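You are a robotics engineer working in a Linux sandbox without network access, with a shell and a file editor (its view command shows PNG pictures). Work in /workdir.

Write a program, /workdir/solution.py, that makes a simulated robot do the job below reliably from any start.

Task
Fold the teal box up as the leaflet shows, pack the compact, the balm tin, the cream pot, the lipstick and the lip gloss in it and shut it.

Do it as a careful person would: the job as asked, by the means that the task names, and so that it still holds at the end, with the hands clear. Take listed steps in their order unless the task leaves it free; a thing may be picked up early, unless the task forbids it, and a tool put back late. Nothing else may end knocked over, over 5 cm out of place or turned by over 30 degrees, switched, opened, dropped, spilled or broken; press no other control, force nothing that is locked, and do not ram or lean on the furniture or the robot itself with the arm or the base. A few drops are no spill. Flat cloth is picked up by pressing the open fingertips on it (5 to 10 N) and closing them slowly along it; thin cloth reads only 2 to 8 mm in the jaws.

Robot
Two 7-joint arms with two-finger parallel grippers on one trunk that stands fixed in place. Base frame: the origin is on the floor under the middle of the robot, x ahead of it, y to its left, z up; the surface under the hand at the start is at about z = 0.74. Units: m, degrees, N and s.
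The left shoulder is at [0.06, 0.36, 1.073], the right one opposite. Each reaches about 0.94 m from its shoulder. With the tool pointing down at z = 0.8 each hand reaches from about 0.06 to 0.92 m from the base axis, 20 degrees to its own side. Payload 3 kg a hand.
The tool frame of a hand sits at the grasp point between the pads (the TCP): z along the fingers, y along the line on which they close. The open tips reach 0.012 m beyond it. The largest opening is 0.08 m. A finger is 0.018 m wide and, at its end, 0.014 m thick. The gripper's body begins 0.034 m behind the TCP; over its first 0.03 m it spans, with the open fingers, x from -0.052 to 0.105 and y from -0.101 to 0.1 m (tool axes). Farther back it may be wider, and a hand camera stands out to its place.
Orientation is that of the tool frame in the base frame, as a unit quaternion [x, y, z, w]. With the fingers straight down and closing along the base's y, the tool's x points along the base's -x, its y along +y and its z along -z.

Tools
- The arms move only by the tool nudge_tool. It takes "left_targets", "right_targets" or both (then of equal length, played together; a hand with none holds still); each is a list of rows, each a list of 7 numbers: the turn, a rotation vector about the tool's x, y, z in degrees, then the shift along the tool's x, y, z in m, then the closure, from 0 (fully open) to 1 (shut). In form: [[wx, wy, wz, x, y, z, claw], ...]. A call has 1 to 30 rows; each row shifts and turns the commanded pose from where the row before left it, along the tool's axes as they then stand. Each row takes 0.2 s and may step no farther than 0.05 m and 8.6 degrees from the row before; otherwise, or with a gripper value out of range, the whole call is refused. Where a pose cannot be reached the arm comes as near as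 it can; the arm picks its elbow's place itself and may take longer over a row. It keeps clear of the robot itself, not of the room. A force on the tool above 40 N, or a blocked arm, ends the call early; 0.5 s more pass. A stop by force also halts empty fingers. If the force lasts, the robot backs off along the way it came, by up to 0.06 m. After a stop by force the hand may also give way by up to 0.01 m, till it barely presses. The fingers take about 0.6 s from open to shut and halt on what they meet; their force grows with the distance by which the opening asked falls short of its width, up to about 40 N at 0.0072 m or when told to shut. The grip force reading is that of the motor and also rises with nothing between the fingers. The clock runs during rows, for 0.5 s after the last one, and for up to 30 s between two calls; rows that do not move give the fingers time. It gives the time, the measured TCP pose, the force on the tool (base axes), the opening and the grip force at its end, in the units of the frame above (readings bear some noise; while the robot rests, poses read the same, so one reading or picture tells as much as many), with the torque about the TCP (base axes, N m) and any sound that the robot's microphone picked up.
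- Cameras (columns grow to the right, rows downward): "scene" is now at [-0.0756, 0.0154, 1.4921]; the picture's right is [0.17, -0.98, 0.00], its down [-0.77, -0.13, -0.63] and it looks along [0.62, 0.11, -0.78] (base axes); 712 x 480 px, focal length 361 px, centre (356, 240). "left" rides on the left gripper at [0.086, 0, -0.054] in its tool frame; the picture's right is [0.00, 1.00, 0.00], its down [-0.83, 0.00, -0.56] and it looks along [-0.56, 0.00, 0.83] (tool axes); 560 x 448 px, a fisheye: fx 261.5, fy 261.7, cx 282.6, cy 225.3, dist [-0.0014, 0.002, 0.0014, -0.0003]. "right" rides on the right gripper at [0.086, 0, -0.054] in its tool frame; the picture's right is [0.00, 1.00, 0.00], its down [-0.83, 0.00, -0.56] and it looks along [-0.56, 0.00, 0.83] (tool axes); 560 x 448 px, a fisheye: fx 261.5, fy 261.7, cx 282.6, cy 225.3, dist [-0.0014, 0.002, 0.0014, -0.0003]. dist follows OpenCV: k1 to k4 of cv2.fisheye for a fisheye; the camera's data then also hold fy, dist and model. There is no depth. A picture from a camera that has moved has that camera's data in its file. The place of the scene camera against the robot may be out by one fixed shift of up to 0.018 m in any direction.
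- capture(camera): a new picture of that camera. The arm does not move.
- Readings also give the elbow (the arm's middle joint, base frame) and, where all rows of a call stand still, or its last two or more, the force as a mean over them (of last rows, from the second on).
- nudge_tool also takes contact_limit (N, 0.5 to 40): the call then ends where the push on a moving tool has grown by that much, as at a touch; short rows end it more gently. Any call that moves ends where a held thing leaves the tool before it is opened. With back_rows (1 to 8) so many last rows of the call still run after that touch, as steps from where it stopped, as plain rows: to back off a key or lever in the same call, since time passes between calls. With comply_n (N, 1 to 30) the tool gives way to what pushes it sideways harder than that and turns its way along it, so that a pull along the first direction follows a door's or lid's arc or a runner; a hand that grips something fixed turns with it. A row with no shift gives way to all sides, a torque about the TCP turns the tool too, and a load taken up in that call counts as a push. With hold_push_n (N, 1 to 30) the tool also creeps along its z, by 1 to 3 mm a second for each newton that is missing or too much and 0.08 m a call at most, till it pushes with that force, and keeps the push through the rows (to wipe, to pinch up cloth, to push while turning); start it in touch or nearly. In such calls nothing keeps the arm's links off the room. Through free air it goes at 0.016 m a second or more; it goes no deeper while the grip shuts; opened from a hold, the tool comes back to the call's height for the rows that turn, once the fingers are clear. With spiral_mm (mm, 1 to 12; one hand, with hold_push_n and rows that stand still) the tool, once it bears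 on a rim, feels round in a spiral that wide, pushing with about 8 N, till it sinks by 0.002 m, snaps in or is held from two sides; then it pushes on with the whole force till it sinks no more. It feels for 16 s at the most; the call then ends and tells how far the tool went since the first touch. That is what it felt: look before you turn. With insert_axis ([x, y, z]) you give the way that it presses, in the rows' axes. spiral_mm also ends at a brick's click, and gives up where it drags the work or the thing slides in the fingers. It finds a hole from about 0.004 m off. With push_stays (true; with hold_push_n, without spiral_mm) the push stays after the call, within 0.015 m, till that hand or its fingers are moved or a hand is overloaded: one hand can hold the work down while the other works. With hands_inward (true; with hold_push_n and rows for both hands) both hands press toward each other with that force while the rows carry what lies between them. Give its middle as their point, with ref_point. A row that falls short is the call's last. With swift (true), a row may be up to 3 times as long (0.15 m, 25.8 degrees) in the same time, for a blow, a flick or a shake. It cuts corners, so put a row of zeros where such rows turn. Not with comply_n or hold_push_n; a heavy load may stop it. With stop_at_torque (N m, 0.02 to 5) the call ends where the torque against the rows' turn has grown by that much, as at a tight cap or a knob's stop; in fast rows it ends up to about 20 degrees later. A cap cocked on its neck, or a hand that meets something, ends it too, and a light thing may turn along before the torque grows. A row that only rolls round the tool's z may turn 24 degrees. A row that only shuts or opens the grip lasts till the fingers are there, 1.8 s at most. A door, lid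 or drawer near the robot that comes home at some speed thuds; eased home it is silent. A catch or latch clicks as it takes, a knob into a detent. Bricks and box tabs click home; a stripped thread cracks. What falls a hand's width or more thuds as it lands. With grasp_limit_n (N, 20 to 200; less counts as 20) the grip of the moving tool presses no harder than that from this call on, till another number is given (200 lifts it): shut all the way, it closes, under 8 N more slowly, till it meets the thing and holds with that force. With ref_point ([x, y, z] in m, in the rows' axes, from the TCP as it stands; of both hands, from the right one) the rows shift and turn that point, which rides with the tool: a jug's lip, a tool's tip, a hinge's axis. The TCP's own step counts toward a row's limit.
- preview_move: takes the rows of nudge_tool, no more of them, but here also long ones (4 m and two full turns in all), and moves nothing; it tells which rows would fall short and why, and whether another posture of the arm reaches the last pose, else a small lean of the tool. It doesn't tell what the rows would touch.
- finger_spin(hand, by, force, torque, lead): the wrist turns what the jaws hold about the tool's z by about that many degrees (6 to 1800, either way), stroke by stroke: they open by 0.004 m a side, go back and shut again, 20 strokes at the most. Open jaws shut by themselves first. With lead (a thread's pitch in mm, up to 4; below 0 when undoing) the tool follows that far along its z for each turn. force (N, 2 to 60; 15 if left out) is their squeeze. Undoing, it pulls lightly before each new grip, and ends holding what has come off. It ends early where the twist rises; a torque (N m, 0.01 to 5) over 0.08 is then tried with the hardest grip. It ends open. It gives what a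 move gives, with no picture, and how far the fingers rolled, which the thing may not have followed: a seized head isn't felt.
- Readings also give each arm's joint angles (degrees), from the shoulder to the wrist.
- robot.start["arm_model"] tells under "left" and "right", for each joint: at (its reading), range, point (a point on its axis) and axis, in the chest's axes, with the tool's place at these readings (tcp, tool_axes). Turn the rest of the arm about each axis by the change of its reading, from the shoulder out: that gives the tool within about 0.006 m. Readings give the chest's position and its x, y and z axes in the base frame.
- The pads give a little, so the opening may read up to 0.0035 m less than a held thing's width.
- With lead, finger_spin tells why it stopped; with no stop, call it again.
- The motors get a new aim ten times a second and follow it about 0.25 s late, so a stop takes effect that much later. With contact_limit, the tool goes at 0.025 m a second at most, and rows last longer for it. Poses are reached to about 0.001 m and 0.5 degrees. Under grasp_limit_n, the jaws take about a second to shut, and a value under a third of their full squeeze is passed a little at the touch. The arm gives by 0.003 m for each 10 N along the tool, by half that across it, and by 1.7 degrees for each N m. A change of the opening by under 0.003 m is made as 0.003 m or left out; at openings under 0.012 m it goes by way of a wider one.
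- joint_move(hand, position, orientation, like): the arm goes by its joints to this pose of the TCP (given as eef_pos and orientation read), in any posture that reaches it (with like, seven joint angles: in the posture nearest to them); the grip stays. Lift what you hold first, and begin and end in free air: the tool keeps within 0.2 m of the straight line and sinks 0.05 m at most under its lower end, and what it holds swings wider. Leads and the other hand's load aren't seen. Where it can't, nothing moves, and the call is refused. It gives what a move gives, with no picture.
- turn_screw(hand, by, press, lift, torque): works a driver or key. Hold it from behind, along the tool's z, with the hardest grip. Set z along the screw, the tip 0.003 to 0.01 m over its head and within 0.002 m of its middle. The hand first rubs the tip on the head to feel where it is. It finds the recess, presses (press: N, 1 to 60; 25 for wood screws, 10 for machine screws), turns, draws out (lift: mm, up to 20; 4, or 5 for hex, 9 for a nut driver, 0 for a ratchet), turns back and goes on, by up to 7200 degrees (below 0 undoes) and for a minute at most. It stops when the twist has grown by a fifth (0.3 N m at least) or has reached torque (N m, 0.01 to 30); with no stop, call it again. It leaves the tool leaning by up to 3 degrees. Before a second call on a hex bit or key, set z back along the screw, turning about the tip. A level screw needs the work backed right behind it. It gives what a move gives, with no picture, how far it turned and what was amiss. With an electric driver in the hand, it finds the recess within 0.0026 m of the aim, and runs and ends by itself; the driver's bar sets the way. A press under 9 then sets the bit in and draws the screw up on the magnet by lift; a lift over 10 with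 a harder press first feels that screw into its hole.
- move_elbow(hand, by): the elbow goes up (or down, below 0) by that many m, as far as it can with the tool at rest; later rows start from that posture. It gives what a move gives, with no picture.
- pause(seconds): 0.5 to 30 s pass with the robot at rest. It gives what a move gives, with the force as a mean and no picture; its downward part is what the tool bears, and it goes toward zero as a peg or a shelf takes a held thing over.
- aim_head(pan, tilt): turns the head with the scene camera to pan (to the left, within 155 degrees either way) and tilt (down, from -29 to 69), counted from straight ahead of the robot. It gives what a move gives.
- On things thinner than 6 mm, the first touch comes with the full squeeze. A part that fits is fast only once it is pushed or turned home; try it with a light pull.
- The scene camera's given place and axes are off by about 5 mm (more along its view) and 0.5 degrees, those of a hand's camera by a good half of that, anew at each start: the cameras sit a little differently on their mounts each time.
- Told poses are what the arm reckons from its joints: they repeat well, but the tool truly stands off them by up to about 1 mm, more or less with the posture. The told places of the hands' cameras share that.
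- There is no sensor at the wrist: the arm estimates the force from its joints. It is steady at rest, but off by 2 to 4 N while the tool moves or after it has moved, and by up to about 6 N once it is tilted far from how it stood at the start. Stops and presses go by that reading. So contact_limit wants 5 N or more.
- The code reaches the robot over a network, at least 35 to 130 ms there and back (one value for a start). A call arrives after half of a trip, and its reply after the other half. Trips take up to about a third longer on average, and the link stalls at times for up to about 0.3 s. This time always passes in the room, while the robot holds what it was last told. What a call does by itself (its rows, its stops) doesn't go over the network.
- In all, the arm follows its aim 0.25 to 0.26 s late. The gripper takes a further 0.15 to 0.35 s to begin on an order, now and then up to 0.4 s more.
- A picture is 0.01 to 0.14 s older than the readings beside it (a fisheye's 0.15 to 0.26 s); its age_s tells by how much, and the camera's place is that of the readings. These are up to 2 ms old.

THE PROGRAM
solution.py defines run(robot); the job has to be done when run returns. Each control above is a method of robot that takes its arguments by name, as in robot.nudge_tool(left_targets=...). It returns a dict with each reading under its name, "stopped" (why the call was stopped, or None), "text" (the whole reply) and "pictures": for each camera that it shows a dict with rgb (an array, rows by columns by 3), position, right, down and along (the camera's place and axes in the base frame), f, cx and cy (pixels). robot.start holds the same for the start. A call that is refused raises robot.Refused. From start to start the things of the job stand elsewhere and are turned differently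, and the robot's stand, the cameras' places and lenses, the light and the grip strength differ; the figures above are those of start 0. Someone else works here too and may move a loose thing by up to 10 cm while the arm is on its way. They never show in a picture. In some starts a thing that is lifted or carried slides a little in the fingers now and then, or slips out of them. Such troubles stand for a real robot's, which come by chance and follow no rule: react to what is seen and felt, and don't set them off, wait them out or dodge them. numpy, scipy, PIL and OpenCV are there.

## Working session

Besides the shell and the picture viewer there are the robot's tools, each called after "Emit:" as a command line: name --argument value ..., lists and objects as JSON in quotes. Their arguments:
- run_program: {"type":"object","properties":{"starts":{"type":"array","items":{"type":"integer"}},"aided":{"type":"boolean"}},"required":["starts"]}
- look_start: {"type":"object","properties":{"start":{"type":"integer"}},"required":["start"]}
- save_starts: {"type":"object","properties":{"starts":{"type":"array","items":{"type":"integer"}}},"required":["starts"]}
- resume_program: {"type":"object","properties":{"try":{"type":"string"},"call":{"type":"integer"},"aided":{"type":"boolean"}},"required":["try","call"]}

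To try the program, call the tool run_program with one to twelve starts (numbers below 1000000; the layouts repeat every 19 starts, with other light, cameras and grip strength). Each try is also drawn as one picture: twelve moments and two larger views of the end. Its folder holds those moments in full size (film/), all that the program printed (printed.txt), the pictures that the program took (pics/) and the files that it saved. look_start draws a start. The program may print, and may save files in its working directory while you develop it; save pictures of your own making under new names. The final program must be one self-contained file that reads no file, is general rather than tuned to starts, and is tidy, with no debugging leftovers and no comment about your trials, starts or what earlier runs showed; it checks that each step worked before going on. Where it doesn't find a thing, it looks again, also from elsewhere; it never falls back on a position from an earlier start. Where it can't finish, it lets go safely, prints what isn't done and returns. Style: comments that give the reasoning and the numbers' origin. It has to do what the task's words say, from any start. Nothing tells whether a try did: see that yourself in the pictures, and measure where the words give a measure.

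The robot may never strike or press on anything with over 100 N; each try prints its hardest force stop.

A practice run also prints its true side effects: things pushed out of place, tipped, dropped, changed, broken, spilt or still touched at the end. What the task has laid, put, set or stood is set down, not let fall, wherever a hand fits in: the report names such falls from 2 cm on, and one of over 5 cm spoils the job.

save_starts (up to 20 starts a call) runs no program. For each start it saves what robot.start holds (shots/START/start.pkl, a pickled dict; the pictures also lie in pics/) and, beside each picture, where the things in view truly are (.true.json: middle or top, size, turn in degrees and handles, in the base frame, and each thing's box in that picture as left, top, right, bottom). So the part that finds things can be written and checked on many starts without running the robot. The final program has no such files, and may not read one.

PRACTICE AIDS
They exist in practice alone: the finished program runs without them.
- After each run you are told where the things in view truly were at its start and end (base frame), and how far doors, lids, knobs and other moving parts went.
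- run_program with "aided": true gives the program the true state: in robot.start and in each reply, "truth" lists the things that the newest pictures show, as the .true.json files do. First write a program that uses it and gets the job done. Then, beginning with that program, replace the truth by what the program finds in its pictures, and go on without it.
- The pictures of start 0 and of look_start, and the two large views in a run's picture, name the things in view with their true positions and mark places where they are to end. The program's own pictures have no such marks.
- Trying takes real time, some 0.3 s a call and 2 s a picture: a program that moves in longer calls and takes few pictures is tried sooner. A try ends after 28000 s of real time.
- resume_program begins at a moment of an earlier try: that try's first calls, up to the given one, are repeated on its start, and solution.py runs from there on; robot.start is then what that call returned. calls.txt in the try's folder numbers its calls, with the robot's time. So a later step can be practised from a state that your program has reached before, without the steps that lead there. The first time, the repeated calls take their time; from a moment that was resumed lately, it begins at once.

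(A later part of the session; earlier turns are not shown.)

```bash
cd /workdir && cat src/h_pack.py; cat dev/trace.py
```

```text
# ------------------------------------------------------- packing and shutting

GRIP_HEIGHT = 7.5      # tips above a thing's foot; in the box the gripper's body then just clears the walls
GRIP_FORCE = 20        # the gentlest grip there is; the pot would crack under the full squeeze
CARRY_HEIGHT = 68      # takes a thing's foot 6 over the walls
# Where each thing goes (x, y, the hand's heading). Of the layouts that hold all five in one layer,
# this one was optimised for the widest gap, about 6, round each thing and the fingers that set it down.
LAYOUT = {"compact": (36, 30, 94), "balm tin": (52, -34, 141), "cream pot": (-43, 37, 90),
          "lipstick": (-53, -27, 80), "lip gloss": (-5, -16, 92)}
INSIDE = Thing("inside", (200, 140, 0), "teal", 180)


class Packer(Folder):
    """Packing with the left hand, on whose side the goods lie, and shutting with both."""

    def __init__(self, robot):
        super().__init__(robot)
        self.carried = None

    def in_box(self, thing):
        return INSIDE.distance(self.box.into(thing.place.origin)) < 0

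    def clearance(self, thing, points):
        """The least distance from points in the base frame to the tray's walls and the other goods."""
        walls = np.abs(INSIDE.distance(self.box.into(points)) - 3) - 3
        return min([walls.min()] + [other.distance_from(points).min() for other in self.others(thing)])

    def finger_room(self, thing, place, heading):
        """How much wider than the thing each jaw can open at this heading."""
        finger = along_outline(rectangle(-FINGER_SIDE, FINGER_SIDE, 0, FINGER), 5)[0] + [0, thing.width / 2]
        fingers = Frame(place.origin, self.box.yaw + heading).out(lifted(np.r_[finger, -finger], 0))
        return self.clearance(thing, fingers)

    def room(self, thing, place, heading):
        """The gap round a thing and the fingers, were it set down there."""
        return min(self.clearance(thing, thing.footprint(place)), self.finger_room(thing, place, heading))

    def headroom(self, thing, at, axes):
        """How far the gripper's body and camera stay over the board and the other goods."""
        middles, radii = (values[6:] for values in hand_balls(self.box.out(at), self.box.axes @ axes, 0))
        tops = [other.height * (other.distance_from(middles) < radii) for other in self.others(thing)]
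        return np.min(self.box.into(middles)[:, 2] - radii - np.max([0 * radii, *tops], axis=0))

    def grip_pose(self, thing, heading):
        """Where the tips go, the tool's axes and the gap to come down with."""
        gap = thing.width + 2 * np.clip(self.finger_room(thing, thing.place, heading) / 2, 3, 10)
        at = self.box.into(thing.place.origin) + GRIP_HEIGHT * Z
        # Leaning toward the shoulder adds reach, and takes the gripper's body away from the leaflet.
        lean = max((self.radius(LEFT, thing.place.origin) - MOST_RADIUS + 5) / 3,
                   6 * len(thing.blocked) * (self.overreach(thing.place.origin[None]) > -60))
        inward = unit((self.box.into(self.shoulders[LEFT]) - at) * [1, 1, 0])
        axes = turn(np.cross(Z, inward), min(lean, 30)) @ down(heading)
        corners = lifted(rectangle(-12, 12, -gap / 2 - 16, gap / 2 + 16), 0) @ axes.T
        ground = np.where(self.board.distance_from(self.box.out(at + corners)) < 4, 0, -BOARD_HEIGHT)
        at[2] = max(at[2] + CARD * self.in_box(thing), np.max(ground - corners[:, 2]) + 2)
        return at, axes, gap

    def grip_heading(self, thing):
        """A heading with room for the hand; near 165 the gripper's body lies across the leaflet's way."""
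        def merit(heading):
            at, axes, _ = self.grip_pose(thing, heading)
            return (min(self.finger_room(thing, thing.place, heading), 14) + min(self.headroom(thing, at, axes), 8)
                    - 0.03 * abs(heading - 165) - 8 * sum(cosd(heading - other) ** 2 for other in thing.blocked))

        step = 15 if thing.round else 90 if thing.length == thing.width else 180
        first = 0 if thing.round else (thing.place.yaw - self.box.yaw + 15) % step
        return max(np.arange(first - 15, 240, step), key=merit)

    def search_for(self, thing):
        """Look all over the board, the table behind it and the box."""
        views = []
        for heading in (150, 90):
            views += [self.view_from(LEFT, [0, y, 160], heading) for y in (40, 200, 360)] + self.survey_views()
            if self.spot_thing(thing, views, self.board.place.moved(170, -50), (370, 260)):
                return
        thing.place = None
        raise Trouble(f"the {thing.name} was not found")

    def come_over(self, thing):
        """Look at a thing with the camera above it, where its height doesn't matter, then from the grip's line.

        Returns the heading to grip it with.
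        """
        def shift(before):  # of its coloured part, which is seen best
            middle = (thing.coloured - 1) / 2 * thing.length * X
            return np.linalg.norm((thing.place.out(middle) - before.out(middle))[:2])

        for _ in range(5):
            if thing.place is None:
                self.search_for(thing)
            before, heading = thing.place, self.grip_heading(thing)
            station = lifted(self.box.into(before.origin)[:2], 105) - 55 * vec(cosd(heading), sind(heading), 0)
            station[1] = max(station[1], -40)  # the open lid stands behind
            if not self.spot_thing(thing, [self.view_from(LEFT, station, heading)], before, (160, 160)):
                thing.place = None
            elif shift(before) < 15:
                place, heading = thing.place, self.grip_heading(thing)
                at, axes, _ = self.grip_pose(thing, heading)
                self.travel(LEFT, self.before_leaflet(at - 60 * axes[:, 2], axes), axes, FULL_GAP)
                if self.spot_thing(thing, [self.snap(LEFT)], place, (160, 160)) and shift(place) < 10:
                    thing.place = place
                    return heading
        raise Trouble(f"the {thing.name} was not seen in the same place twice")

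    def holds(self, thing):
        return self.gaps[LEFT] == 0 and abs(self.gap(LEFT) - thing.width) < 7

    def pick(self, thing):
        """Grip a thing and lift it just over its neighbours."""
        heading = self.come_over(thing)
        (at, axes, gap), start = self.grip_pose(thing, heading), self.aim(LEFT)
        above = at - 34 * axes[:, 2]
        self.move(LEFT, Way(gap=gap))
        if self.feel(LEFT, Way(above, step=5), Way(at, step=2.5)):
            if self.tip(LEFT)[2] > at[2] + 5:
                thing.blocked.append(heading)
                self.move(LEFT, Way(self.aim(LEFT) - 30 * axes[:, 2], step=8), Way(start, step=15))
                raise Trouble(f"the hand met something on the way down to the {thing.name}")
            self.move(LEFT, Way(self.aim(LEFT) + 1.5 * Z))
        self.move(LEFT, Way(gap=0), grasp_limit_n=GRIP_FORCE)
        if not self.holds(thing):
            raise Trouble(f"the jaws did not close on the {thing.name}")
        self.carried, thing.packed, thing.blocked = thing, False, []
        self.move(LEFT, Way(above, step=10), Way(self.before_leaflet(above, axes), step=20))

    def carry(self, thing, goal, axes=None):
        """Carry the held thing over `goal`, as low as the way allows."""
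        start = self.aim(LEFT)
        path = np.linspace(start[:2], goal[:2], int(np.linalg.norm(goal[:2] - start[:2]) / 25) + 2)
        heights = np.where(INSIDE.distance(path) < max(thing.length / 2, 45) + 30, CARRY_HEIGHT, 40)
        first = Rotation.from_matrix(self.box.axes.T @ self.aims[LEFT][1])
        swing = np.zeros(3) if axes is None else (first.inv() * Rotation.from_matrix(axes)).as_rotvec()
        try:
            self.move(LEFT, *(Way([*point, z], (first * Rotation.from_rotvec(swing * part)).as_matrix(), step=28)
                              for point, z, part in zip(path, heights, np.linspace(0, 1, len(path)))))
        finally:
            thing.place = self.box.moved(*self.tip(LEFT)[:2], thing.place.yaw)
        if not self.holds(thing):
            raise Trouble(f"the {thing.name} slipped out of the fingers")

    def set_down(self, thing, level, slack):
        """Lower the held thing till it stands, and let go. False, still holding it, if it lands too high."""
        at = lifted(self.aim(LEFT)[:2], level + GRIP_HEIGHT)
        self.feel(LEFT, Way(at + 12 * Z, step=4), Way(at - 12 * Z, step=1.3))
        if self.tip(LEFT)[2] > at[2] + 11:
            self.move(LEFT, Way(lifted(at[:2], CARRY_HEIGHT + 10), step=10))
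            return False
        self.move(LEFT, Way(gap=min(self.gap(LEFT) + slack, FULL_GAP)))
        self.move(LEFT, Way(at + 22 * Z, step=8), Way(lifted(at[:2], 100)))
        return True

    def put_on_board(self, thing):
        """Set the held thing down on a free part of the board, where it lies flat and in easy reach."""
        def merit(at):
            point, axes = self.box.out(at), self.box.axes.T @ self.aims[LEFT][1]
            return (min(self.clearance(thing, point[None]), INSIDE.distance(at) * (at[1] > 0) - 15, 75)
                    + 3 * min(self.headroom(thing, at + GRIP_HEIGHT * Z, axes), 8)
                    - 0.05 * np.linalg.norm(at - self.aim(LEFT)) - max(self.radius(LEFT, point) - 740, 0))

        spots = self.board.place.out(lifted(list(product(range(0, 381, 15), range(-105, 106, 15))), 0))
        self.carry(thing, max(self.box.into(spots), key=merit))
        if not self.set_down(thing, 4, 18):
            raise Trouble(f"there was no free place for the {thing.name}")

    def empty_hand(self):
        """Set down what the left hand may still hold after a mishap."""
        if self.carried is not None and self.holds(self.carried):
            self.put_on_board(self.carried)
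        self.carried = None

    def place_in_box(self, thing):
        """The planned place (x, y, heading, level), else the roomiest one, else the top of a packed thing."""
        def room(spot):
            return self.room(thing, self.box.moved(*spot), spot[2])

        spot = LAYOUT[thing.name]
        if room(spot) < 3:
            spot = max(product(*(value + np.arange(-12, 13, 3) for value in spot)), key=room)
        if room(spot) < 1.5:
            spot = max(product(range(-70, 71, 7), range(-49, 50, 7), range(60, 240, 30)), key=room)
        bases = [other for other in self.goods if other.packed and other.width > 45]
        if room(spot) < 1 and bases:
            return (*np.clip(self.box.into(bases[0].place.origin)[:2], -40, 40), 180, CARD + bases[0].height)
        return (*spot, CARD)

    def pack(self, thing):
        """Put one thing in its place. One that leans on the board's edge or lies far off is laid handy first."""
        self.empty_hand()
        self.hover(LEFT, [-20, 60, 140], down(110), FULL_GAP)
        self.settle(LEFT)
        self.pick(thing)
        if self.board.distance_from(thing.place.origin) > -8 or self.radius(LEFT, thing.place.origin) > MOST_RADIUS:
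            self.put_on_board(thing)
            self.pick(thing)
        x, y, heading, level = self.place_in_box(thing)
        self.carry(thing, vec(x, y), down(heading))
        if not self.refit(self.snap(LEFT)):
            x, y, heading, level = self.place_in_box(thing)
        self.carry(thing, vec(x, y), down(heading))
        if not self.set_down(thing, level, 8):
            self.put_on_board(thing)
            raise Trouble(f"the {thing.name} met something in the box")
        thing.place = self.box.moved(x, y, heading)
        view = self.view_from(LEFT, [x, max(y - 55, -40), 105], 90)
        thing.packed = self.spot_thing(thing, [view], thing.place, (60, 60)) and self.in_box(thing)
        if not thing.packed:
            raise Trouble(f"the {thing.name} is not seen in the box")

    def lid_is_shut(self):
        """Seen from behind, the lid's free edge stands against the bare board. Only a tuck that is in holds it down."""
        self.travel(RIGHT, self.within_reach(RIGHT, [10, -130, 150]), down(270, 0, -12), FULL_GAP)
        view = self.snap(RIGHT)
        self.park(RIGHT)
        # The box may have slid a little under the two hands.
        frame, share = fit_box([view], self.box, self.angles)
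        if share > 0.8:
            self.box = frame
        return self.measure(view, "lid", range(94, 0, -2)) >= 86

    def shut(self):
        """The right hand swings the lid over while the left bends the tuck in behind the front wall."""
        def swinging(slope):
            # Pushed by its outer face, the lid first takes the back wall up and then bends at its own crease.
            back = np.interp(slope, [0, 45, 100], [0, 45, 89])
            lean = np.interp(slope, [15, 35, 60, 120, 180], [-35, -45, -45, -25, -10])
            touch = lid_point(back, slope, 10, LID - 15, -CARD / 2)
            if slope < 45:  # at first the lid's edge rides on the side of the fingers
                touch = lid_point(back, slope, 10, LID, -CARD / 2) - 15 * vec(0, sind(lean), cosd(lean))
            return Way(touch - FINGER_SIDE * vec(0, cosd(lean), -sind(lean)), down(270, 0, lean), step=12)

        def on_lid(rise, out=70):
            touch = lid_point(89.5, 180 - rise, 10, out, -CARD / 2)
            return Way(touch - FINGER_SIDE * vec(0, cosd(25), sind(25)), down(270, 0, -25), step=12)

        def on_tuck(rise, bend, out):
            touch = lid_point(90, 180 - rise, 0, LID, 0) + turn(X, rise - bend) @ [0, out, CARD / 2]
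            return Way(touch + FINGER_SIDE * vec(0, cosd(28), -sind(28)), down(90, 0, 28), step=12)

        if self.angles["back"] < 80:
            self.pin_front_wall()
            under = swinging(15)
            self.move(RIGHT, Way([50, -330, 200], down(270, 0, -20), 0), Way(under.at + [0, -50, 30], under.axes), under)
            self.move(RIGHT, *map(swinging, range(20, 121, 5)))
            self.move(LEFT, Way([-20, 85, 70], step=5), Way([-20, 220, 140], down(90, 0, 28)))  # loaded, it stays put
            self.move(RIGHT, *map(swinging, range(125, 166, 5)), on_lid(20, 110), on_lid(26))
            self.angles.update(back=89, lid=60)
        else:
            self.hover(RIGHT, [10, -110, 200], down(270, 0, -25), 0)
            self.move(RIGHT, *map(on_lid, range(86, 25, -6)))
        first = on_tuck(26, 35, 30)
        self.move(LEFT, Way([0, 200, 170], first.axes, 0), Way(first.at + [0, 10, 20]), first)
        self.move(LEFT, *(on_tuck(26, bend, 30) for bend in range(42, 113, 7)))
        # Bent in past the right angle, the tuck's edge passes about 6 inside the front wall.
        for rise, bend, out in ((22, 111, 31), (19, 109, 32), (16, 106, 27), (13, 102, 20), (10, 98, 13)):
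            self.play({LEFT: [on_tuck(rise, bend, out)], RIGHT: [on_lid(rise)]})
        self.move(LEFT, Way(self.aim(LEFT) + [0, 15, 8], step=5), Way([0, 220, 150]))
        self.move(RIGHT, Way(on_lid(7).at, step=1.5), Way(), Way())
        self.unpin(RIGHT)
        self.angles.update(lid=91, tuck=90)
        self.wait(10)
        if not self.lid_is_shut():
            self.angles["tuck"] = 55
            raise Trouble("the lid did not stay shut")

    def recover(self):
        self.empty_hand()
        self.let_go()

    def attempt(self, step, *arguments, tries=4):
        """Do a step; after a mishap, clear the hands and take it up anew. Tells whether it got done."""
        trouble = None
        for _ in range(tries):
            try:
                if trouble is not None:
                    self.recover()
                if isinstance(trouble, Lost):
                    self.scan_for_box()
                step(*arguments)
                return True
            except Trouble as mishap:
                print(f"Mishap: {mishap}.")
                trouble = mishap
        return False

    def work(self, undone):
        """The whole job. Each step that has worked is struck off the list `undone`."""
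        folding = {"finding the blank": (self.survey,),
                   "folding the near side": (self.fold_near_side,),
                   "folding the far side": (self.fold_far_side,),
                   "folding the back ears": (self.fold_ears, BACK),
                   "folding the front ears": (self.fold_ears, FRONT),
                   "locking the front wall": (self.fold_front_wall,),
                   "folding the far wing": (self.fold_wing, FAR),
                   "folding the near wing": (self.fold_wing, NEAR),
                   "folding the tuck": (self.fold_tuck,),
                   "raising the back wall": (self.raise_back_wall,)}
        packing = {f"packing the {thing.name}": (self.pack, thing) for thing in self.goods}
        undone += [*folding, *packing, "shutting the lid"]
        for name, step in folding.items():
            if not self.attempt(*step):
                return
            undone.remove(name)
        # A thing that fails gets another turn after the others, which may have been in its way.
        for name in 2 * list(packing):
            if name in undone and self.attempt(*packing[name]):
                undone.remove(name)
        if len(undone) == 1 and self.attempt(self.shut):
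            undone.clear()


def run(robot):
    job, undone = Packer(robot), []
    try:
        job.work(undone)
    finally:
        if not job.attempt(job.recover):
            undone.append("parking the hands")
        print("Not done: " + ", ".join(undone) + "." if undone else "The box is folded, packed and shut.")


# ---- development tracing (truth is only logged, never used) ----
import pickle, traceback, sys, os
def log(*a):
    with open('log.txt','a') as f: f.write(' '.join(map(str,a)).replace(', ',',')+'\n')
def r1(v): return np.round(v,1).tolist()
_P=Packer
class Packer(_P):
    n=0; T={}; pics=0
    def call(s,name,**k):
        r=_P.call(s,name,**k); s.n+=1; s.pics+=name=='capture'
        s.T.update({t['name']:t for t in r.get('truth',[])})
        ex=[l for l in r['text'].split('\n') if l and not l.startswith(('left_','right_','chest','head','clock','stops so far')) and 'joints allow a turn' not in l]
        if name!='capture' and ex: log('   !',s.n,' | '.join(ex).replace('the force on the tool','force').split('; the commanded')[0][:130],r1(s.tip(LEFT)),r1(s.tip(RIGHT)))
        return r
    def ang(s): return ' '.join(''.join(w[0] for w in n.split()[2:])+f"={t['now']:.0f}" for n,t in sorted(s.T.items()) if 'now' in t and abs(t['now'])>0.6)
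    def err(s,n,f):
        b=s.T.get(n)
        return f"err{r1((f.origin-1000*np.array(b['centre']))[:2])},{(f.yaw-b['yaw']+45)%90-45:.1f}" if b else ''
    def refit(s,view):
        b=s.box; q=fit_box([view],b,s.angles)[1]
        if q<0.8: pickle.dump((view.picture,view.mount,view.clear>0,b.origin,b.yaw,dict(s.angles)),open(f'fit{s.n}.pkl','wb'))
        try: return _P.refit(s,view)
        finally: log(f'  {s.n} fit q{q:.2f} d{r1(b.into(s.box.origin)[:2])},{s.box.yaw-b.yaw:.1f}',s.err('teal box',s.box),sys._getframe(2).f_code.co_name)
    def measure(s,view,name,ch):
        a=_P.measure(s,view,name,ch); log(f'  {s.n} angle',name,round(a)); return a
    def bear(s,h,g,l):
        r=_P.bear(s,h,g,l); log(f'  {s.n} bear',h[0],r,r1(s.tip(h)[2]),r1(s.aim(h)[2]),r1(s.now[h+'_wrist_force'][2])); return r
    def calibrate(s,h,st):
        v=_P.calibrate(s,h,st); log('  cal',h,r1(s.mounts[h]),r1(s.box.origin),s.err('teal box',s.box)); return v
    def arrange(s,*a,**k):
        b=s.box; _P.arrange(s,*a,**k)
        if b is not s.box: log('  drag to',r1(s.box.origin[:2]),r1((s.box.origin-s.board.place.origin)[:2]))
    def spot_thing(s,t,views,area,ext):
        r=_P.spot_thing(s,t,views,area,ext); log(f'  {s.n} spot',t.name,r,f'{LAST[0]:.2f}',r1(s.box.into(LAST[1].origin)),s.err(t.name,LAST[1]))
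        b=s.T.get(t.name)
        if not r or b and np.linalg.norm((LAST[1].origin-1000*np.array(b['centre']))[:2])>4:
            pickle.dump(([(v.picture,v.mount,v.clear>0) for v in views],freeze([t,s.board,area,s.goods]),ext,b),open(f'spot{s.n}_{t.name[-3:]}.pkl','wb'))
        return r
    def attempt(s,step,*a,**k):
        def traced(*a):
            try: step(*a)
            except Exception as e:
                log('FAIL',s.n,repr(e)[:120],[(f.name,f.lineno) for f in traceback.extract_tb(sys.exc_info()[2])][1:4],s.ang()); raise
        ok=_P.attempt(s,traced,*a,**k); log('DONE' if ok else 'GAVEUP',s.n,f"{s.now['clock']:.0f}s",step.__name__,s.ang() if step.__name__!='pack' else a[0].name)
        return ok
_ft=find_thing
def find_thing(*a):
    global LAST
    LAST=_ft(*a); return LAST
_P2=Packer
VERBOSE=('fold_front_wall','shut')
class Packer(_P2):
    k=0; skip=0; verbose=False
    def __init__(s,robot):
        if robot.start['clock']==0: return _P2.__init__(s,robot)
        import glob
        S=[pickle.load(open(f,'rb')) for f in glob.glob('/workdir/runs/*/state*.pkl')]
        b=min(S,key=lambda d:abs(d['now']['clock']-robot.start['clock'])/1e4+sum(np.abs(np.array(d['now'][k])-robot.start[k]).sum() for k in ('left_eef_pos','right_eef_pos')))
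        s.__dict__.update(thaw(b)); s.robot=robot; s.skip=s.k; s.k=0
    def call(s,name,**k):
        r=_P2.call(s,name,**k)
        if name in('nudge_tool','joint_move'):
            h=k.get('hand') or (LEFT if 'left_targets' in k else RIGHT); A=s.ang().split()
            log('    ~',s.n,h[0],r1(s.tip(h)),r1(s.gap(h)),np.round(s.now[h+'_wrist_force']).astype(int).tolist(),'q',*np.round(s.now[h+'_joint angles'][:3]).astype(int),' '.join(a for a in A if a not in getattr(s,'A',[]))); s.A=A
        return r
    def attempt(s,step,*a,**k):
        s.k+=1
        if s.k<=s.skip: return True
        s.verbose=step.__name__ in VERBOSE
        ok=_P2.attempt(s,step,*a,**k)
        d={k:v for k,v in s.__dict__.items() if k not in ('robot','skip')}; d['now']={k:v for k,v in s.now.items() if k!='pictures'}
        pickle.dump(freeze(d),open(f'state{s.k}.pkl','wb')); return ok
def freeze(o):
    if isinstance(o,(Frame,Thing)): return {'__c':type(o).__name__,**freeze(o.__dict__)}
    if isinstance(o,dict): return {k:freeze(v) for k,v in o.items()}
    return [freeze(v) for v in o] if isinstance(o,list) else o
def thaw(o):
    if isinstance(o,dict):
        d={k:thaw(v) for k,v in o.items()}
        if '__c' not in d: return d
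        r=object.__new__(globals()[d.pop('__c')]); r.__dict__.update(d); return r
    return [thaw(v) for v in o] if isinstance(o,list) else o
```

```bash
cd /workdir && cat src/a_base.py src/b_blank.py src/c_vision.py
```

```text
"""Fold the teal mailer box, pack the five cosmetics in it and shut it.

Lengths are in mm and angles in degrees. Most moves are given in the box's
frame: its origin is the middle of the base at the level of the board's top,
x points away from the robot and y toward the front wall (the robot's left).
"""
from itertools import product

import cv2
import numpy as np
from scipy.ndimage import map_coordinates
from scipy.optimize import least_squares
from scipy.spatial.transform import Rotation

LEFT, RIGHT = "left", "right"
HANDS = (LEFT, RIGHT)
NEAR, FAR = -1, 1      # signs along x
BACK, FRONT = -1, 1    # signs along y
X, Y, Z = np.eye(3)

# The robot, from its description and from pictures of its hands.
TIP = 12.0             # the fingertips reach this far beyond the TCP
FINGER = 13.3          # thickness of a finger at its end
FINGER_SIDE = 9.0      # half of a finger's width
FULL_GAP = 80.0
HAND_SPAN = 101.0      # half length of the gripper's body, which begins 46 above the tips


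class Trouble(Exception):
    """A step did not work."""


class Halted(Trouble):
    """A move ended before its last row."""


class Lost(Trouble):
    """The box is not seen where it should be."""


# ------------------------------------------------------------------ geometry

def sind(angle):
    return np.sin(np.radians(angle))


def cosd(angle):
    return np.cos(np.radians(angle))


def vec(*numbers):
    return np.array(numbers, float)


def unit(vectors):
    return vectors / (np.linalg.norm(vectors, axis=-1, keepdims=True) + 1e-9)


def turn(axis, degrees):
    return Rotation.from_rotvec(np.radians(degrees) * np.asarray(axis, float)).as_matrix()


def down(heading, lean_x=0.0, lean_y=0.0):
    """Tool axes with the fingers down, the camera toward `heading` and the wrist leaning to +x, +y."""
    return turn(X, -lean_y) @ turn(Y, lean_x) @ turn(Z, heading) @ np.diag([1.0, -1.0, -1.0])


def rectangle(x0, x1, y0, y1):
    return vec((x0, y0), (x1, y0), (x1, y1), (x0, y1))


def lifted(points, z):
    """Points of a plane, put at height z."""
    points = np.asarray(points, float)
    return np.concatenate([points, np.full(points.shape[:-1] + (1,), float(z))], axis=-1)


def along_outline(corners, spacing):
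    """Points spread along a convex outline, with the outward normal at each."""
    points, normals = [], []
    for start, end in zip(corners, np.roll(corners, -1, axis=0)):
        count = int(np.ceil(np.linalg.norm(end - start) / spacing))
        normal = unit(vec(end[1] - start[1], start[0] - end[0]))
        points += [start + (end - start) * (k + 0.5) / count for k in range(count)]
        normals += [normal * np.sign(normal @ (start - corners.mean(axis=0)))] * count
    return np.array(points), np.array(normals)


class Frame:
    """A level frame, placed in the robot's base frame."""

    def __init__(self, origin, yaw=0.0):
        self.origin, self.yaw, self.axes = np.array(origin, float), float(yaw), turn(Z, yaw)

    def out(self, points):
        return np.asarray(points, float) @ self.axes.T + self.origin

    def into(self, points):
        return (np.asarray(points, float) - self.origin) @ self.axes

    def moved(self, x, y, yaw=0.0, z=0.0):
        return Frame(self.out([x, y, z]), self.yaw + yaw)


# ----------------------------------------------------------------- the blank

# Measured in pictures of the flat blank.
CARD = 1.7
HALF_X, HALF_Y, WALL = 101.0, 74.5, 52.0
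EAR_HINGE = 72.0
FRONT_EDGE = 182.0
LID_HINGE, TUCK_HINGE, LID_HALF = -126.0, -269.0, 97.5
LID, WING, TUCK = 143.0, 44.0, 43.5


def panel_tree():
    """name: (parent, point on the hinge, direction away from it, outline), as the blank lies flat."""
    tree = {
        "base": (None, 0 * X, X, rectangle(-HALF_X, HALF_X, -HALF_Y, HALF_Y)),
        "front": ("base", HALF_Y * Y, Y, rectangle(-HALF_X, HALF_X, HALF_Y, 127)),
        "rim": ("front", 127 * Y, Y, rectangle(-98.5, 98.5, 127, 132)),
        "inner": ("rim", 132 * Y, Y, vec((-98.5, 132), (98.5, 132), (95.5, FRONT_EDGE), (-95.5, FRONT_EDGE))),
        "back": ("base", -HALF_Y * Y, -Y, rectangle(-HALF_X, HALF_X, LID_HINGE, -HALF_Y)),
        "lid": ("back", LID_HINGE * Y, -Y, rectangle(-LID_HALF, LID_HALF, TUCK_HINGE, LID_HINGE)),
        "tuck": ("lid", TUCK_HINGE * Y, -Y, vec((-93, -269), (-81, -312.5), (81, -312.5), (93, -269))),
    }
    for side in (NEAR, FAR):
        tree["side", side] = ("base", side * HALF_X * X, side * X,
                              rectangle(HALF_X, HALF_X + WALL, -EAR_HINGE, EAR_HINGE) * [side, 1])
        tree["wing", side] = ("lid", side * LID_HALF * X, side * X, vec(
            (LID_HALF, -130), (112, -137), (127, -153), (141.8, -180), (141.8, -246), (LID_HALF, -263)) * [side, 1])
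        tree["tab", side] = ("inner", FRONT_EDGE * Y, Y, rectangle(37, 73, FRONT_EDGE - 9, FRONT_EDGE + 2) * [side, 1])
        for end, reach in ((FRONT, 132), (BACK, 128.5)):
            tree["ear", side, end] = (("side", side), end * EAR_HINGE * Y, end * Y, vec(
                (101, EAR_HINGE), (151.5, EAR_HINGE), (151.5, reach - 18), (141.5, reach), (101, reach)) * [side, end])
    return tree


PANELS = panel_tree()


def folded(angles):
    """For each panel, the turn and shift that take it from the flat blank to its place."""
    placed = {None: (np.eye(3), CARD / 2 * Z)}
    for name, (parent, hinge, outward, _) in PANELS.items():
        axes, shift = placed[parent]
        fold = turn(np.cross(outward, Z), angles.get(name, 0.0))
        placed[name] = axes @ fold, shift + axes @ (hinge - fold @ hinge)
    del placed[None]
    return placed


# -------------------------------------------------------------------- seeing

def hand_balls(tip, axes, gap):
    """Middles and radii of balls that cover the fingers (the first six), the gripper's body and the wrist."""
    balls = [((0, side * (gap / 2 + out), -back), radius) for side in (-1, 1)
             for out, back, radius in ((7, 7, 14), (12, 22, 16), (22, 38, 19))]
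    balls += [((0, y, -back), 27) for y in range(-80, 81, 20) for back in (68, 100)]
    balls += [((0, 0, -back), 52) for back in range(150, 300, 35)]
    balls += [((-38, 0, -76), 24), ((92, 0, -78), 26)]
    middles, radii = map(np.array, zip(*balls))
    return tip + middles @ axes.T, radii


def sample(image, pixels):
    return map_coordinates(image, [pixels[..., 1], pixels[..., 0]], order=1)


class View:
    """A picture with its camera. `mount` corrects the camera's told place (mm) and axes (degrees)."""

    def __init__(self, picture, mount, balls):
        self.picture, self.mount = picture, mount
        self.place = 1000 * np.array(picture["position"])
        self.axes = np.array([picture[key] for key in ("right", "down", "along")]).T
        self.fisheye = picture.get("model") == "fisheye"
        self.rgb = cv2.GaussianBlur(np.float32(picture["rgb"]), (0, 0), 0.7)
        self.clear = self.unhidden(balls)
        red, green = self.rgb[..., 0], self.rgb[..., 1]
        self.cyan = green - red
        # The ratio is near 0.4 on the card, lit or shaded, and near 0 on the board and the table.
        self.teal = np.where(self.cyan > 0.17 * (green + red + 10), self.clear, -self.clear)

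    def project(self, points, mount=None):
        mount, lens = self.mount if mount is None else mount, self.picture
        tilt = Rotation.from_rotvec(np.radians(mount[3:])).as_matrix()
        local = ((points - self.place) @ self.axes - mount[:3]) @ tilt
        across, ahead = local[..., :2], local[..., 2:]
        if self.fisheye:
            angle = np.arctan2(np.linalg.norm(across, axis=-1, keepdims=True), ahead)
            across = unit(across) * angle * np.polyval([*lens["dist"][::-1], 1], np.minimum(angle, 1.6) ** 2)
        else:
            across = across / np.maximum(ahead, 1)
        return across * [lens["f"], lens.get("fy", lens["f"])] + [lens["cx"], lens["cy"]]

    def unhidden(self, balls):
        """1 where the picture shows the room, 0 behind a hand and at the fisheye's dark rim."""
        lens = self.picture
        rows, columns = np.indices(self.rgb.shape[:2])
        rim = 1.08 * lens["f"] if self.fisheye else np.inf
        clear = np.float32(np.hypot(columns - lens["cx"], rows - lens["cy"]) < rim)
        ring = np.array([[cosd(a), sind(a)] for a in range(0, 360, 30)])
        for middle, radius in balls:
            sight = middle - self.place
            if sight @ self.axes[:, 2] > radius:
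                first = unit(np.cross(sight, self.axes[:, 0]))
                disc = middle + 1.08 * radius * ring @ [first, unit(np.cross(sight, first))]
                cv2.fillPoly(clear, [np.int32(self.project(disc))], 0)
        return clear

    def silhouette(self, frame, angles):
        """1 where the card would show if the box stood at `frame` with these fold angles."""
        mask = np.zeros(self.clear.shape, np.float32)
        for name, (axes, shift) in folded(angles).items():
            corners = lifted(PANELS[name][3], 0)
            border = np.linspace(corners, np.roll(corners, -1, axis=0), 12, axis=1).reshape(-1, 3)
            cv2.fillPoly(mask, [np.int32(self.project(frame.out(border @ axes.T + shift)).round())], 1)
        return mask

    def outline(self, frame, angles, spacing=6.0):
        """Points of the card's edges that show against the room: in the box, in the picture, and the way out."""
        points, tangents = [], []
        for name, (axes, shift) in folded(angles).items():
            flat, normals = along_outline(PANELS[name][3], spacing)
            # The cut edges are brown, so the teal ends with the face that is turned to the camera.
            face = np.sign((frame.into(self.place) - shift) @ axes[:, 2])
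            points.append(lifted(flat, face * CARD / 2) @ axes.T + shift)
            tangents.append(np.cross(lifted(normals, 0), Z) @ axes.T)
        points, tangents = np.concatenate(points), np.concatenate(tangents)
        pixels = self.project(frame.out(points))
        normals = unit(self.project(frame.out(points + tangents)) - pixels) @ [[0, 1], [-1, 0]]
        mask = self.silhouette(frame, angles)
        sides = sum(sample(mask, pixels - k * normals) - sample(mask, pixels + k * normals) for k in (3, 6))
        normals *= np.sign(sides)[:, None]
        seen = sample(self.clear, pixels + 6 * normals) * sample(self.clear, pixels - 6 * normals) > 0.99
        keep = seen & (np.abs(sides) > 1.9)
        return points[keep], pixels[keep], normals[keep]

    def match(self, frame, angles, span):
        """Pair outline points with the nearest teal edge within `span` pixels; also count those sought."""
        points, pixels, normals = self.outline(frame, angles)
        steps = np.arange(-span - 3, span + 4)
        teal = sample(self.teal, pixels[:, None] + steps[:, None] * normals[:, None])
        falls = (teal[:, :-5] > 0.5) & (teal[:, 2:-3] > 0) & (teal[:, 3:-2] <= 0) & (teal[:, 5:] < -0.5)
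        offsets = steps[2:-3] + 0.5
        pixels = pixels + offsets[np.argmin(np.abs(offsets) + 1000 * ~falls, axis=1), None] * normals
        # The area under the blurred colour step gives the edge to a fraction of a pixel.
        cyan = sample(self.cyan, pixels[:, None] + np.arange(-4, 5)[:, None] * normals[:, None])
        share = (cyan - cyan[:, -1:]) / np.maximum(cyan[:, :1] - cyan[:, -1:], 1)
        pixels += (np.clip(share[:, 1:-1], -0.2, 1.2).sum(axis=1) - 3.5)[:, None] * normals
        found = falls.any(axis=1)
        return points[found], pixels[found], normals[found], len(points)


def fit_box(views, frame, angles, spans=(16, 8, 4), calibrate=False):
    """Fit the box's place to the views, and with `calibrate` their camera's mount too.

    Returns the frame and, for the worst view, the share of the outline that lies on a teal edge.
    """
    def misfit(guess):
        place, mount = frame.moved(*guess[:3]), guess[3:] if calibrate else None
        # Raised edges count for less: their fold angles are only known to a few degrees.
        errors = [np.sum((view.project(place.out(points), mount) - pixels) * normals, axis=1) / (1 + points[:, 2] / 12)
                  for view, (points, pixels, normals, _) in zip(views, pairs)]
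        return np.concatenate([*errors, 0.1 * guess])  # what the edges leave open stays as it was

    for span in spans:
        pairs = [view.match(frame, angles, span) for view in views]
        start = np.r_[0.0, 0.0, 0.0, views[0].mount if calibrate else []]
        best = least_squares(misfit, start, loss="cauchy", f_scale=span / 5).x
        frame = frame.moved(*best[:3])
        for view in views if calibrate else ():
            view.mount = best[3:]
    pairs = [view.match(frame, angles, 3) for view in views]
    return frame, min(len(points) / max(sought, 25) for points, _, _, sought in pairs)


def search_box(view, frame, angles, extent, swing):
    """Find the box up to `extent` mm and `swing` degrees from `frame`: teal inside its outline, none outside."""
    grid = lifted(list(product(np.arange(-260, 261, 13.0), np.arange(-400, 300, 13.0))), 0)
    inner = np.concatenate([lifted(0.3 * PANELS[name][3].mean(axis=0) + 0.7 * along_outline(PANELS[name][3], 50)[0], 0)
                            @ axes.T + shift for name, (axes, shift) in folded(angles).items()])
    # Seen from the camera, the box covers this patch of the board; the ring round it must be bare.
    cover = sample(view.silhouette(frame, angles), view.project(frame.out(grid))).reshape(41, -1)
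    outer = grid[(cv2.dilate(cover, np.ones((5, 5))) > cv2.dilate(cover, np.ones((3, 3)))).ravel()]
    for step, turn_step in ((20, 6), (5, 2)):
        shifts = lifted(list(product(np.arange(-extent, extent + 1, step), repeat=2)), 0)
        tries = []
        for yaw in frame.yaw + np.arange(-swing, swing + 1, turn_step):
            inside, outside = (sample(view.teal, view.project(Frame(frame.origin, yaw).out(points) + shifts[:, None]))
                               for points in (inner, outer))
            scores = inside.mean(axis=1) - outside.mean(axis=1)
            tries.append((scores.max(), Frame(frame.origin + shifts[scores.argmax()], yaw)))
        frame, extent, swing = max(tries, key=lambda entry: entry[0])[1], step, turn_step
    return fit_box([view], frame, angles, (24, 12, 6, 4))


def fold_angle(view, frame, angles, name, choices):
    """The angle of one fold at which the box's silhouette agrees best with the picture."""
    return max(choices, key=lambda angle: np.sum(view.silhouette(frame, {**angles, name: angle}) * view.teal))
```

```bash
cd /workdir && cat src/d_things.py src/e_arms.py
```

```text
# ---------------------------------------------------- the board and the goods

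BOARD_HEIGHT = 8.0


def ramp(values, low, high):
    return np.clip((values - low) / (high - low), 0, 1)


def colour_maps(rgb):
    """How far each pixel has each colour. Ratios of the channels don't change with shade."""
    red, green, blue = np.moveaxis(rgb + 8, -1, 0)
    warm, yellow = (red - green) / (red + green), (green - blue) / (green + blue)
    maps = {"red": ramp(warm, 0.25, 0.4) * ramp(yellow, 0.25, 0.15),
            "gold": ramp(yellow, 0.12, 0.25) * ramp(warm, -0.05, 0.0),
            "pink": ramp(warm - yellow, 0.08, 0.16) * ramp(warm, 0.38, 0.3),
            "teal": ramp(warm, -0.15, -0.28)}
    maps["plain"] = 1 - sum(maps.values())
    maps["dark"] = -1.3 * np.log(np.maximum(red, green)) - 0.8 * maps["teal"]
    maps["bluish"] = 4 * ramp(warm, 0.06, -0.08)  # thin teal print on metal is only this faint
    return maps


class Thing:
    """A flat-topped thing whose length runs along its own x.

    `coloured` is the share of its length that has its colour, `bevel` the rounding
    of its top's edge and `ink` the colour of the lettering across its middle.
    """

    def __init__(self, name, size, colour, symmetry, coloured=1.0, bevel=0.0, ink=None):
        self.name, self.colour, self.symmetry = name, colour, symmetry
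        self.coloured, self.bevel, self.ink = coloured, bevel, ink
        self.length, self.width, self.height = size
        self.round = symmetry == 0
        self.place = None      # a Frame under its middle
        self.packed = False
        self.blocked = []      # headings at which the hand met something on its way to it

    def distance(self, points):
        """From points in the thing's own frame to its outline; below 0 inside."""
        if self.round:
            return np.linalg.norm(points[..., :2], axis=-1) - self.width / 2
        beyond = np.abs(points[..., :2]) - [self.length / 2, self.width / 2]
        return np.linalg.norm(np.maximum(beyond, 0), axis=-1) + np.minimum(beyond.max(axis=-1), 0)

    def distance_from(self, points):
        """The same for points in the base frame."""
        return self.distance(self.place.into(points))

    def footprint(self, place):
        """Points all over it, in the base frame, if it stood at `place`."""
        grid = lifted(list(product(np.linspace(-0.5, 0.5, 11), repeat=2)), 0) * [self.length, self.width, 0]
        return place.out(grid[self.distance(grid) < 0.5])

    def templates(self, yaw, grain):
        """Weights for the two edge maps along its outline, for its face, the ring round it and its lettering."""
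        count = int(np.hypot(self.length, self.width) / 2 / grain + 18 / grain)
        line = np.arange(-count, count + 1) * grain
        own = lifted(np.stack(np.meshgrid(line, line), axis=-1), 0) @ turn(Z, yaw)
        distance = self.distance(own)
        slope_y, slope_x = np.gradient(distance, grain)
        rim = np.exp(-((distance + self.bevel) / (grain + self.bevel / 2)) ** 2)
        face = (distance < -1) & (own[..., 0] < self.length * (self.coloured - 0.5))
        ring = (distance < 16) & ~face & (np.abs(distance) > 1)
        letters = np.all(np.abs(own[..., :2]) < [0.34 * self.length, 3], axis=-1)
        rim, face, ring, letters = (weights / weights.sum() for weights in (rim, face, ring, letters))
        return np.float32([rim * (slope_x ** 2 - slope_y ** 2), rim * 2 * slope_x * slope_y, face, ring, letters - face])


def new_goods():
    """The goods with their sizes, the wide ones first: they need the most room for the fingers."""
    return [Thing("compact", (54, 54, 18), "dark", 180, bevel=1.4, ink="gold"),
            Thing("balm tin", (50, 50, 19), "plain", 0, bevel=0.7, ink="bluish"),
            Thing("cream pot", (44, 44, 24), "gold", 0),
            Thing("lipstick", (74, 21, 21), "red", 360, coloured=0.66),
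            Thing("lip gloss", (96, 18, 18), "pink", 360, coloured=0.66)]


def plan_maps(views, points, thing, grain):
    """Edge directions and a thing's colour and ink on a level grid of points, averaged over the views.

    Only what lies at the grid's height falls together in all views, so the
    top of a thing stands out from its sides, its shadow and its highlights.
    """
    total, weight = 0, 0
    reach = 5 if thing.colour == "dark" else 2  # within this, the strongest edge drowns the others
    for view in views:
        pixels = np.float32(view.project(points))
        rgb = cv2.remap(view.rgb, pixels, None, cv2.INTER_LINEAR)
        seen = cv2.erode(cv2.remap(view.clear, pixels, None, cv2.INTER_NEAREST), np.ones((3, 3)))
        seen *= np.float32(200 / np.linalg.norm(points - view.place, axis=-1)) ** 3  # near views are sharper
        slope_x, slope_y = (cv2.Sobel(np.log(rgb + 15), -1, *order) / 8 for order in ((1, 0), (0, 1)))
        xx, yy, xy = (np.mean(a * b, axis=-1) for a, b in ((slope_x, slope_x), (slope_y, slope_y), (slope_x, slope_y)))
        # Faint edges count like strong ones, down to the grain of the picture (1.5 % a pixel).
        strength = cv2.dilate(xx + yy, np.ones((3, 3)), iterations=int(np.ceil(reach / grain))) + 0.015 ** 2
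        colours = colour_maps(rgb)
        ink = colours.get(thing.ink, np.zeros_like(seen))
        total = total + seen * np.array([(xx - yy) / strength, 2 * xy / strength, colours[thing.colour], ink])
        weight = weight + seen
    return np.float32(total / (weight + 1e-6)), np.float32(weight > 0)


def match_thing(views, thing, area, extent, grain, yaws, allowed):
    """The best place for a thing that stands at the level of the frame `area`, and its score (up to 2)."""
    xs, ys = (np.arange(-half, half + grain, grain) for half in extent)
    points = area.out(lifted(np.stack(np.meshgrid(xs, ys), axis=-1), thing.height))
    (straight, slanted, colour, ink), seen = plan_maps(views, points, thing, grain)
    free, best = allowed(points), (-np.inf, None)

    def weighed(image, weights):
        return cv2.filter2D(image, -1, weights, borderType=cv2.BORDER_CONSTANT)

    for yaw in yaws:
        on_straight, on_slanted, face, ring, letters = thing.templates(yaw, grain)
        edges = 1.5 * (weighed(straight, on_straight) + weighed(slanted, on_slanted))
        shown = weighed(seen, face)
        inside, outside = weighed(colour, face) / (shown + 1e-3), weighed(colour, ring) / (weighed(seen, ring) + 1e-3)
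        # Bare metal has no colour of its own: there the outline has to tell.
        tint = edges + inside - 1 if thing.colour == "plain" else np.tanh(1.3 * (inside - outside))
        lettering = np.minimum(weighed(ink, letters), np.clip(edges, 0, 0.6))  # it counts only within an outline
        score = np.where(free & (shown > 0.6), edges + tint + lettering, -1)
        spot = np.unravel_index(score.argmax(), score.shape)
        if score[spot] > best[0]:
            best = score[spot], Frame(points[spot] - thing.height * Z, area.yaw + yaw)
    return best


def find_board(views, box):
    """The board under the blank; its own x runs across the robot, like its length."""
    board = Thing("board", (880, 340, 0), "dark", 180)
    board.place = Frame(box.origin, 90)
    for grain, yaws in ((6.0, np.arange(-24, 25, 1.5)), (2.5, np.arange(-1.2, 1.3, 0.3))):
        score, board.place = match_thing(views, board, board.place, (600, 330), grain, yaws,
                                         lambda points: np.linalg.norm(points - box.origin, axis=-1) < 160)
    if score < 0.6:
        raise Trouble("the board under the blank was not found")
    return board


def find_thing(views, thing, board, area, extent, others):
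    """Look for one of the goods within `extent` of `area`, away from the `others`. Returns (score, place)."""
    def allowed(points):
        right_level = np.abs(np.clip(board.distance_from(points), -12, 12) - (12 if drop else -12)) < 18
        on_table = board.place.into(points)[..., 1] < board.width / 2 + 20  # its edge is just before the board
        return np.all([right_level, on_table, *(other.distance_from(points) > 4 for other in others)], axis=0)

    found = []
    turns, near = thing.symmetry or 180 * bool(thing.ink), [thing.length / 2 + 25] * 2
    for drop in (0.0, BOARD_HEIGHT):
        level = Frame([*area.origin[:2], board.place.origin[2] - drop], area.yaw)
        _, place = match_thing(views, thing, level, extent, 2.0, range(0, turns + 1, 8), allowed)
        if board.distance_from(thing.footprint(place)).min() < 0:
            place = place.moved(0, 0, z=drop * 0.6)  # it leans on the board's edge
        found.append(match_thing(views, thing, place, near, 0.8, range(-6, 7) if turns else [0], allowed))
    return max(found, key=lambda entry: entry[0])


# -------------------------------------------------------------------- moving

class Way:
    """A waypoint of the fingertips, reached in rows of `step` mm; what is None stays as it was."""

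    def __init__(self, at=None, axes=None, gap=None, step=45.0):
        self.at, self.axes, self.gap, self.step = at, axes, gap, step


class Arms:
    """Turns waypoints in the box's frame into the robot's relative rows."""

    # The wrists turn about 165 degrees either way from these headings.
    MIDDLE_HEADING = {LEFT: 120, RIGHT: 240}

    def __init__(self, robot):
        self.robot, self.now = robot, dict(robot.start)
        self.box = Frame([0, 0, 0])
        self.clicks = 0
        self.gaps = {hand: FULL_GAP for hand in HANDS}
        self.aims = {hand: self.measured(hand) for hand in HANDS}
        self.mounts = {camera: np.zeros(6) for camera in (*HANDS, "scene")}
        self.shoulders = {hand: 1000 * (self.now["arm_model"][hand]["point"][1] @ np.array(self.now["chest axes"])
                                        + self.now["chest position"]) for hand in HANDS}

    def measured(self, hand):
        axes = Rotation.from_quat(self.now[hand + "_orientation"]).as_matrix()
        return 1000 * np.array(self.now[hand + "_eef_pos"]) + TIP * axes[:, 2], axes

    def tip(self, hand):
        return self.box.into(self.measured(hand)[0])

    def aim(self, hand):
        return self.box.into(self.aims[hand][0])

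    def gap(self, hand):
        return 1000 * self.now[hand + "_opening"]

    def radius(self, hand, points):
        """Level distance from the shoulder, for points in the base frame."""
        return np.linalg.norm((points - self.shoulders[hand])[..., :2], axis=-1)

    def call(self, name, **arguments):
        try:
            reply = getattr(self.robot, name)(**arguments)
        except self.robot.Refused as refusal:
            raise Trouble(f"{name} was refused: {refusal}") from refusal
        self.now.update(reply)
        self.clicks += sum(line.count("click") for line in reply["text"].splitlines() if line.startswith("heard"))
        return reply

    def wait(self, seconds):
        self.call("pause", seconds=seconds)

    def snap(self, camera):
        """A view with both hands masked out. Pictures lag by up to 0.26 s, hence the rest before."""
        self.wait(0.5)
        picture = self.call("capture", camera=camera)["pictures"][camera]
        balls = [ball for hand in HANDS for ball in zip(*hand_balls(*self.measured(hand), self.gap(hand)))]
        return View(picture, self.mounts[camera], balls)

    def rows(self, hand, ways):
        """Rows with the aim and gap after each. They are rounded as the robot does, so the aim doesn't drift."""
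        (tip, axes), gap, rows = self.aims[hand], self.gaps[hand], []
        for way in ways:
            first_tip, first_axes = tip, axes
            shift = np.zeros(3) if way.at is None else self.box.out(way.at) - tip
            goal = axes if way.axes is None else self.box.axes @ way.axes
            swing = Rotation.from_matrix(axes.T @ goal).as_rotvec()
            gap = gap if way.gap is None else way.gap
            count = int(max(1, np.ceil(np.linalg.norm(shift) / way.step - 0.05),
                            np.ceil(np.degrees(np.linalg.norm(swing)) / 8.4)))
            for part in np.arange(1, count + 1) / count:
                next_axes = first_axes @ Rotation.from_rotvec(swing * part).as_matrix()
                tcp = tip - TIP * axes[:, 2]
                row_turn = np.degrees(Rotation.from_matrix(axes.T @ next_axes).as_rotvec()).round(2)
                row_shift = (axes.T @ (first_tip + shift * part - TIP * next_axes[:, 2] - tcp)).round(1)
                tcp = tcp + axes @ row_shift
                axes = axes @ Rotation.from_rotvec(np.radians(row_turn)).as_matrix()
                tip = tcp + TIP * axes[:, 2]
                rows.append((np.r_[row_turn, row_shift / 1000, 1 - gap / FULL_GAP].tolist(), (tip, axes), gap))
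        return rows

    def play(self, ways, **options):
        """Move one hand or both; `ways` holds each hand's waypoints."""
        rows = {hand: self.rows(hand, ways[hand]) for hand in ways}
        count = max(map(len, rows.values()))
        for steps in rows.values():
            last, aim, gap = steps[-1]
            steps += [([0.0] * 6 + last[6:], aim, gap)] * (count - len(steps))
        for first in range(0, count, 30):
            part = {hand: steps[first:first + 30] for hand, steps in rows.items()}
            targets = {hand + "_targets": [step[0] for step in steps] for hand, steps in part.items()}
            reply = self.call("nudge_tool", **targets, **options)
            for hand, steps in part.items():
                _, self.aims[hand], self.gaps[hand] = steps[-1]
            if reply["stopped"] or "commanded pose is now" in reply["text"] or "out of reach" in reply["text"]:
                self.aims = {hand: self.measured(hand) for hand in HANDS}  # the robot does the same
                raise Halted(reply["stopped"] or "a pose was out of reach")

    def move(self, hand, *ways, **options):
        self.play({hand: ways}, **options)

    def travel(self, hand, at, axes, gap=None):
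        """Up, across and down, with the tips at 90 or more: above the walls and the goods."""
        start, at = self.aim(hand), np.asarray(at, float)
        ways = [Way(lifted(start[:2], 90))] if start[2] < 89 else []
        goal = lifted(at[:2], max(at[2], 90))
        least = self.MIDDLE_HEADING[hand] - 180
        headings = [(np.degrees(np.arctan2(tool[1, 0], tool[0, 0])) - least) % 360 + least
                    for tool in (self.box.axes.T @ self.aims[hand][1], axes)]
        if abs(headings[1] - headings[0]) > 150:  # the shortest way round might pass the wrist's stop
            ways.append(Way((lifted(start[:2], max(start[2], 90)) + goal) / 2, down(np.mean(headings)), gap))
        self.move(hand, *ways, Way(goal, axes, gap), Way(at))

    def settle(self, hand):
        """Give the arm its plain posture again, with the tool where it is, in free air.

        Close to the shoulder, joints 1 and 3 lie in line and drift against each other,
        which would swing the elbow toward the other arm when the hand next reaches out.
        """
        (tip, axes), joints = self.aims[hand], np.array(self.now[hand + "_joint angles"])
        drift = joints[2] - 8  # 8 degrees leave the elbow a little outward
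        self.call("joint_move", hand=hand, position=((tip - TIP * axes[:, 2]) / 1000).tolist(),
                  orientation=Rotation.from_matrix(axes).as_quat().tolist(),
                  like=(joints + [drift, 0, -drift, 0, -joints[4], 0, 0]).tolist())

    def feel(self, hand, *ways):
        """Move until something is touched; tell whether it was. The force reading strays by up to 4 N."""
        try:
            self.move(hand, *ways, contact_limit=7)
        except Halted as halt:
            if "left the tool" in str(halt) or "reach" in str(halt):
                raise
            return True
        return False

    def bear(self, hand, give, lowest):
        """Sink slowly till the arm gives by `give` mm (about 3 N each); False if it meets nothing."""
        while True:
            missing = give - (self.tip(hand)[2] - self.aim(hand)[2])
            if missing < 0.7 or self.aim(hand)[2] <= lowest:
                return missing < 0.7
            self.move(hand, Way(self.aim(hand) - missing * Z, step=1.3))

    def squeeze(self, hand, *ways):
        """Close on card that yields, which the robot may take for a lost hold: go on then."""
        for _ in range(3):
            try:
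                return self.move(hand, *ways)
            except Halted as halt:
                if "left the tool" not in str(halt):
                    raise
```

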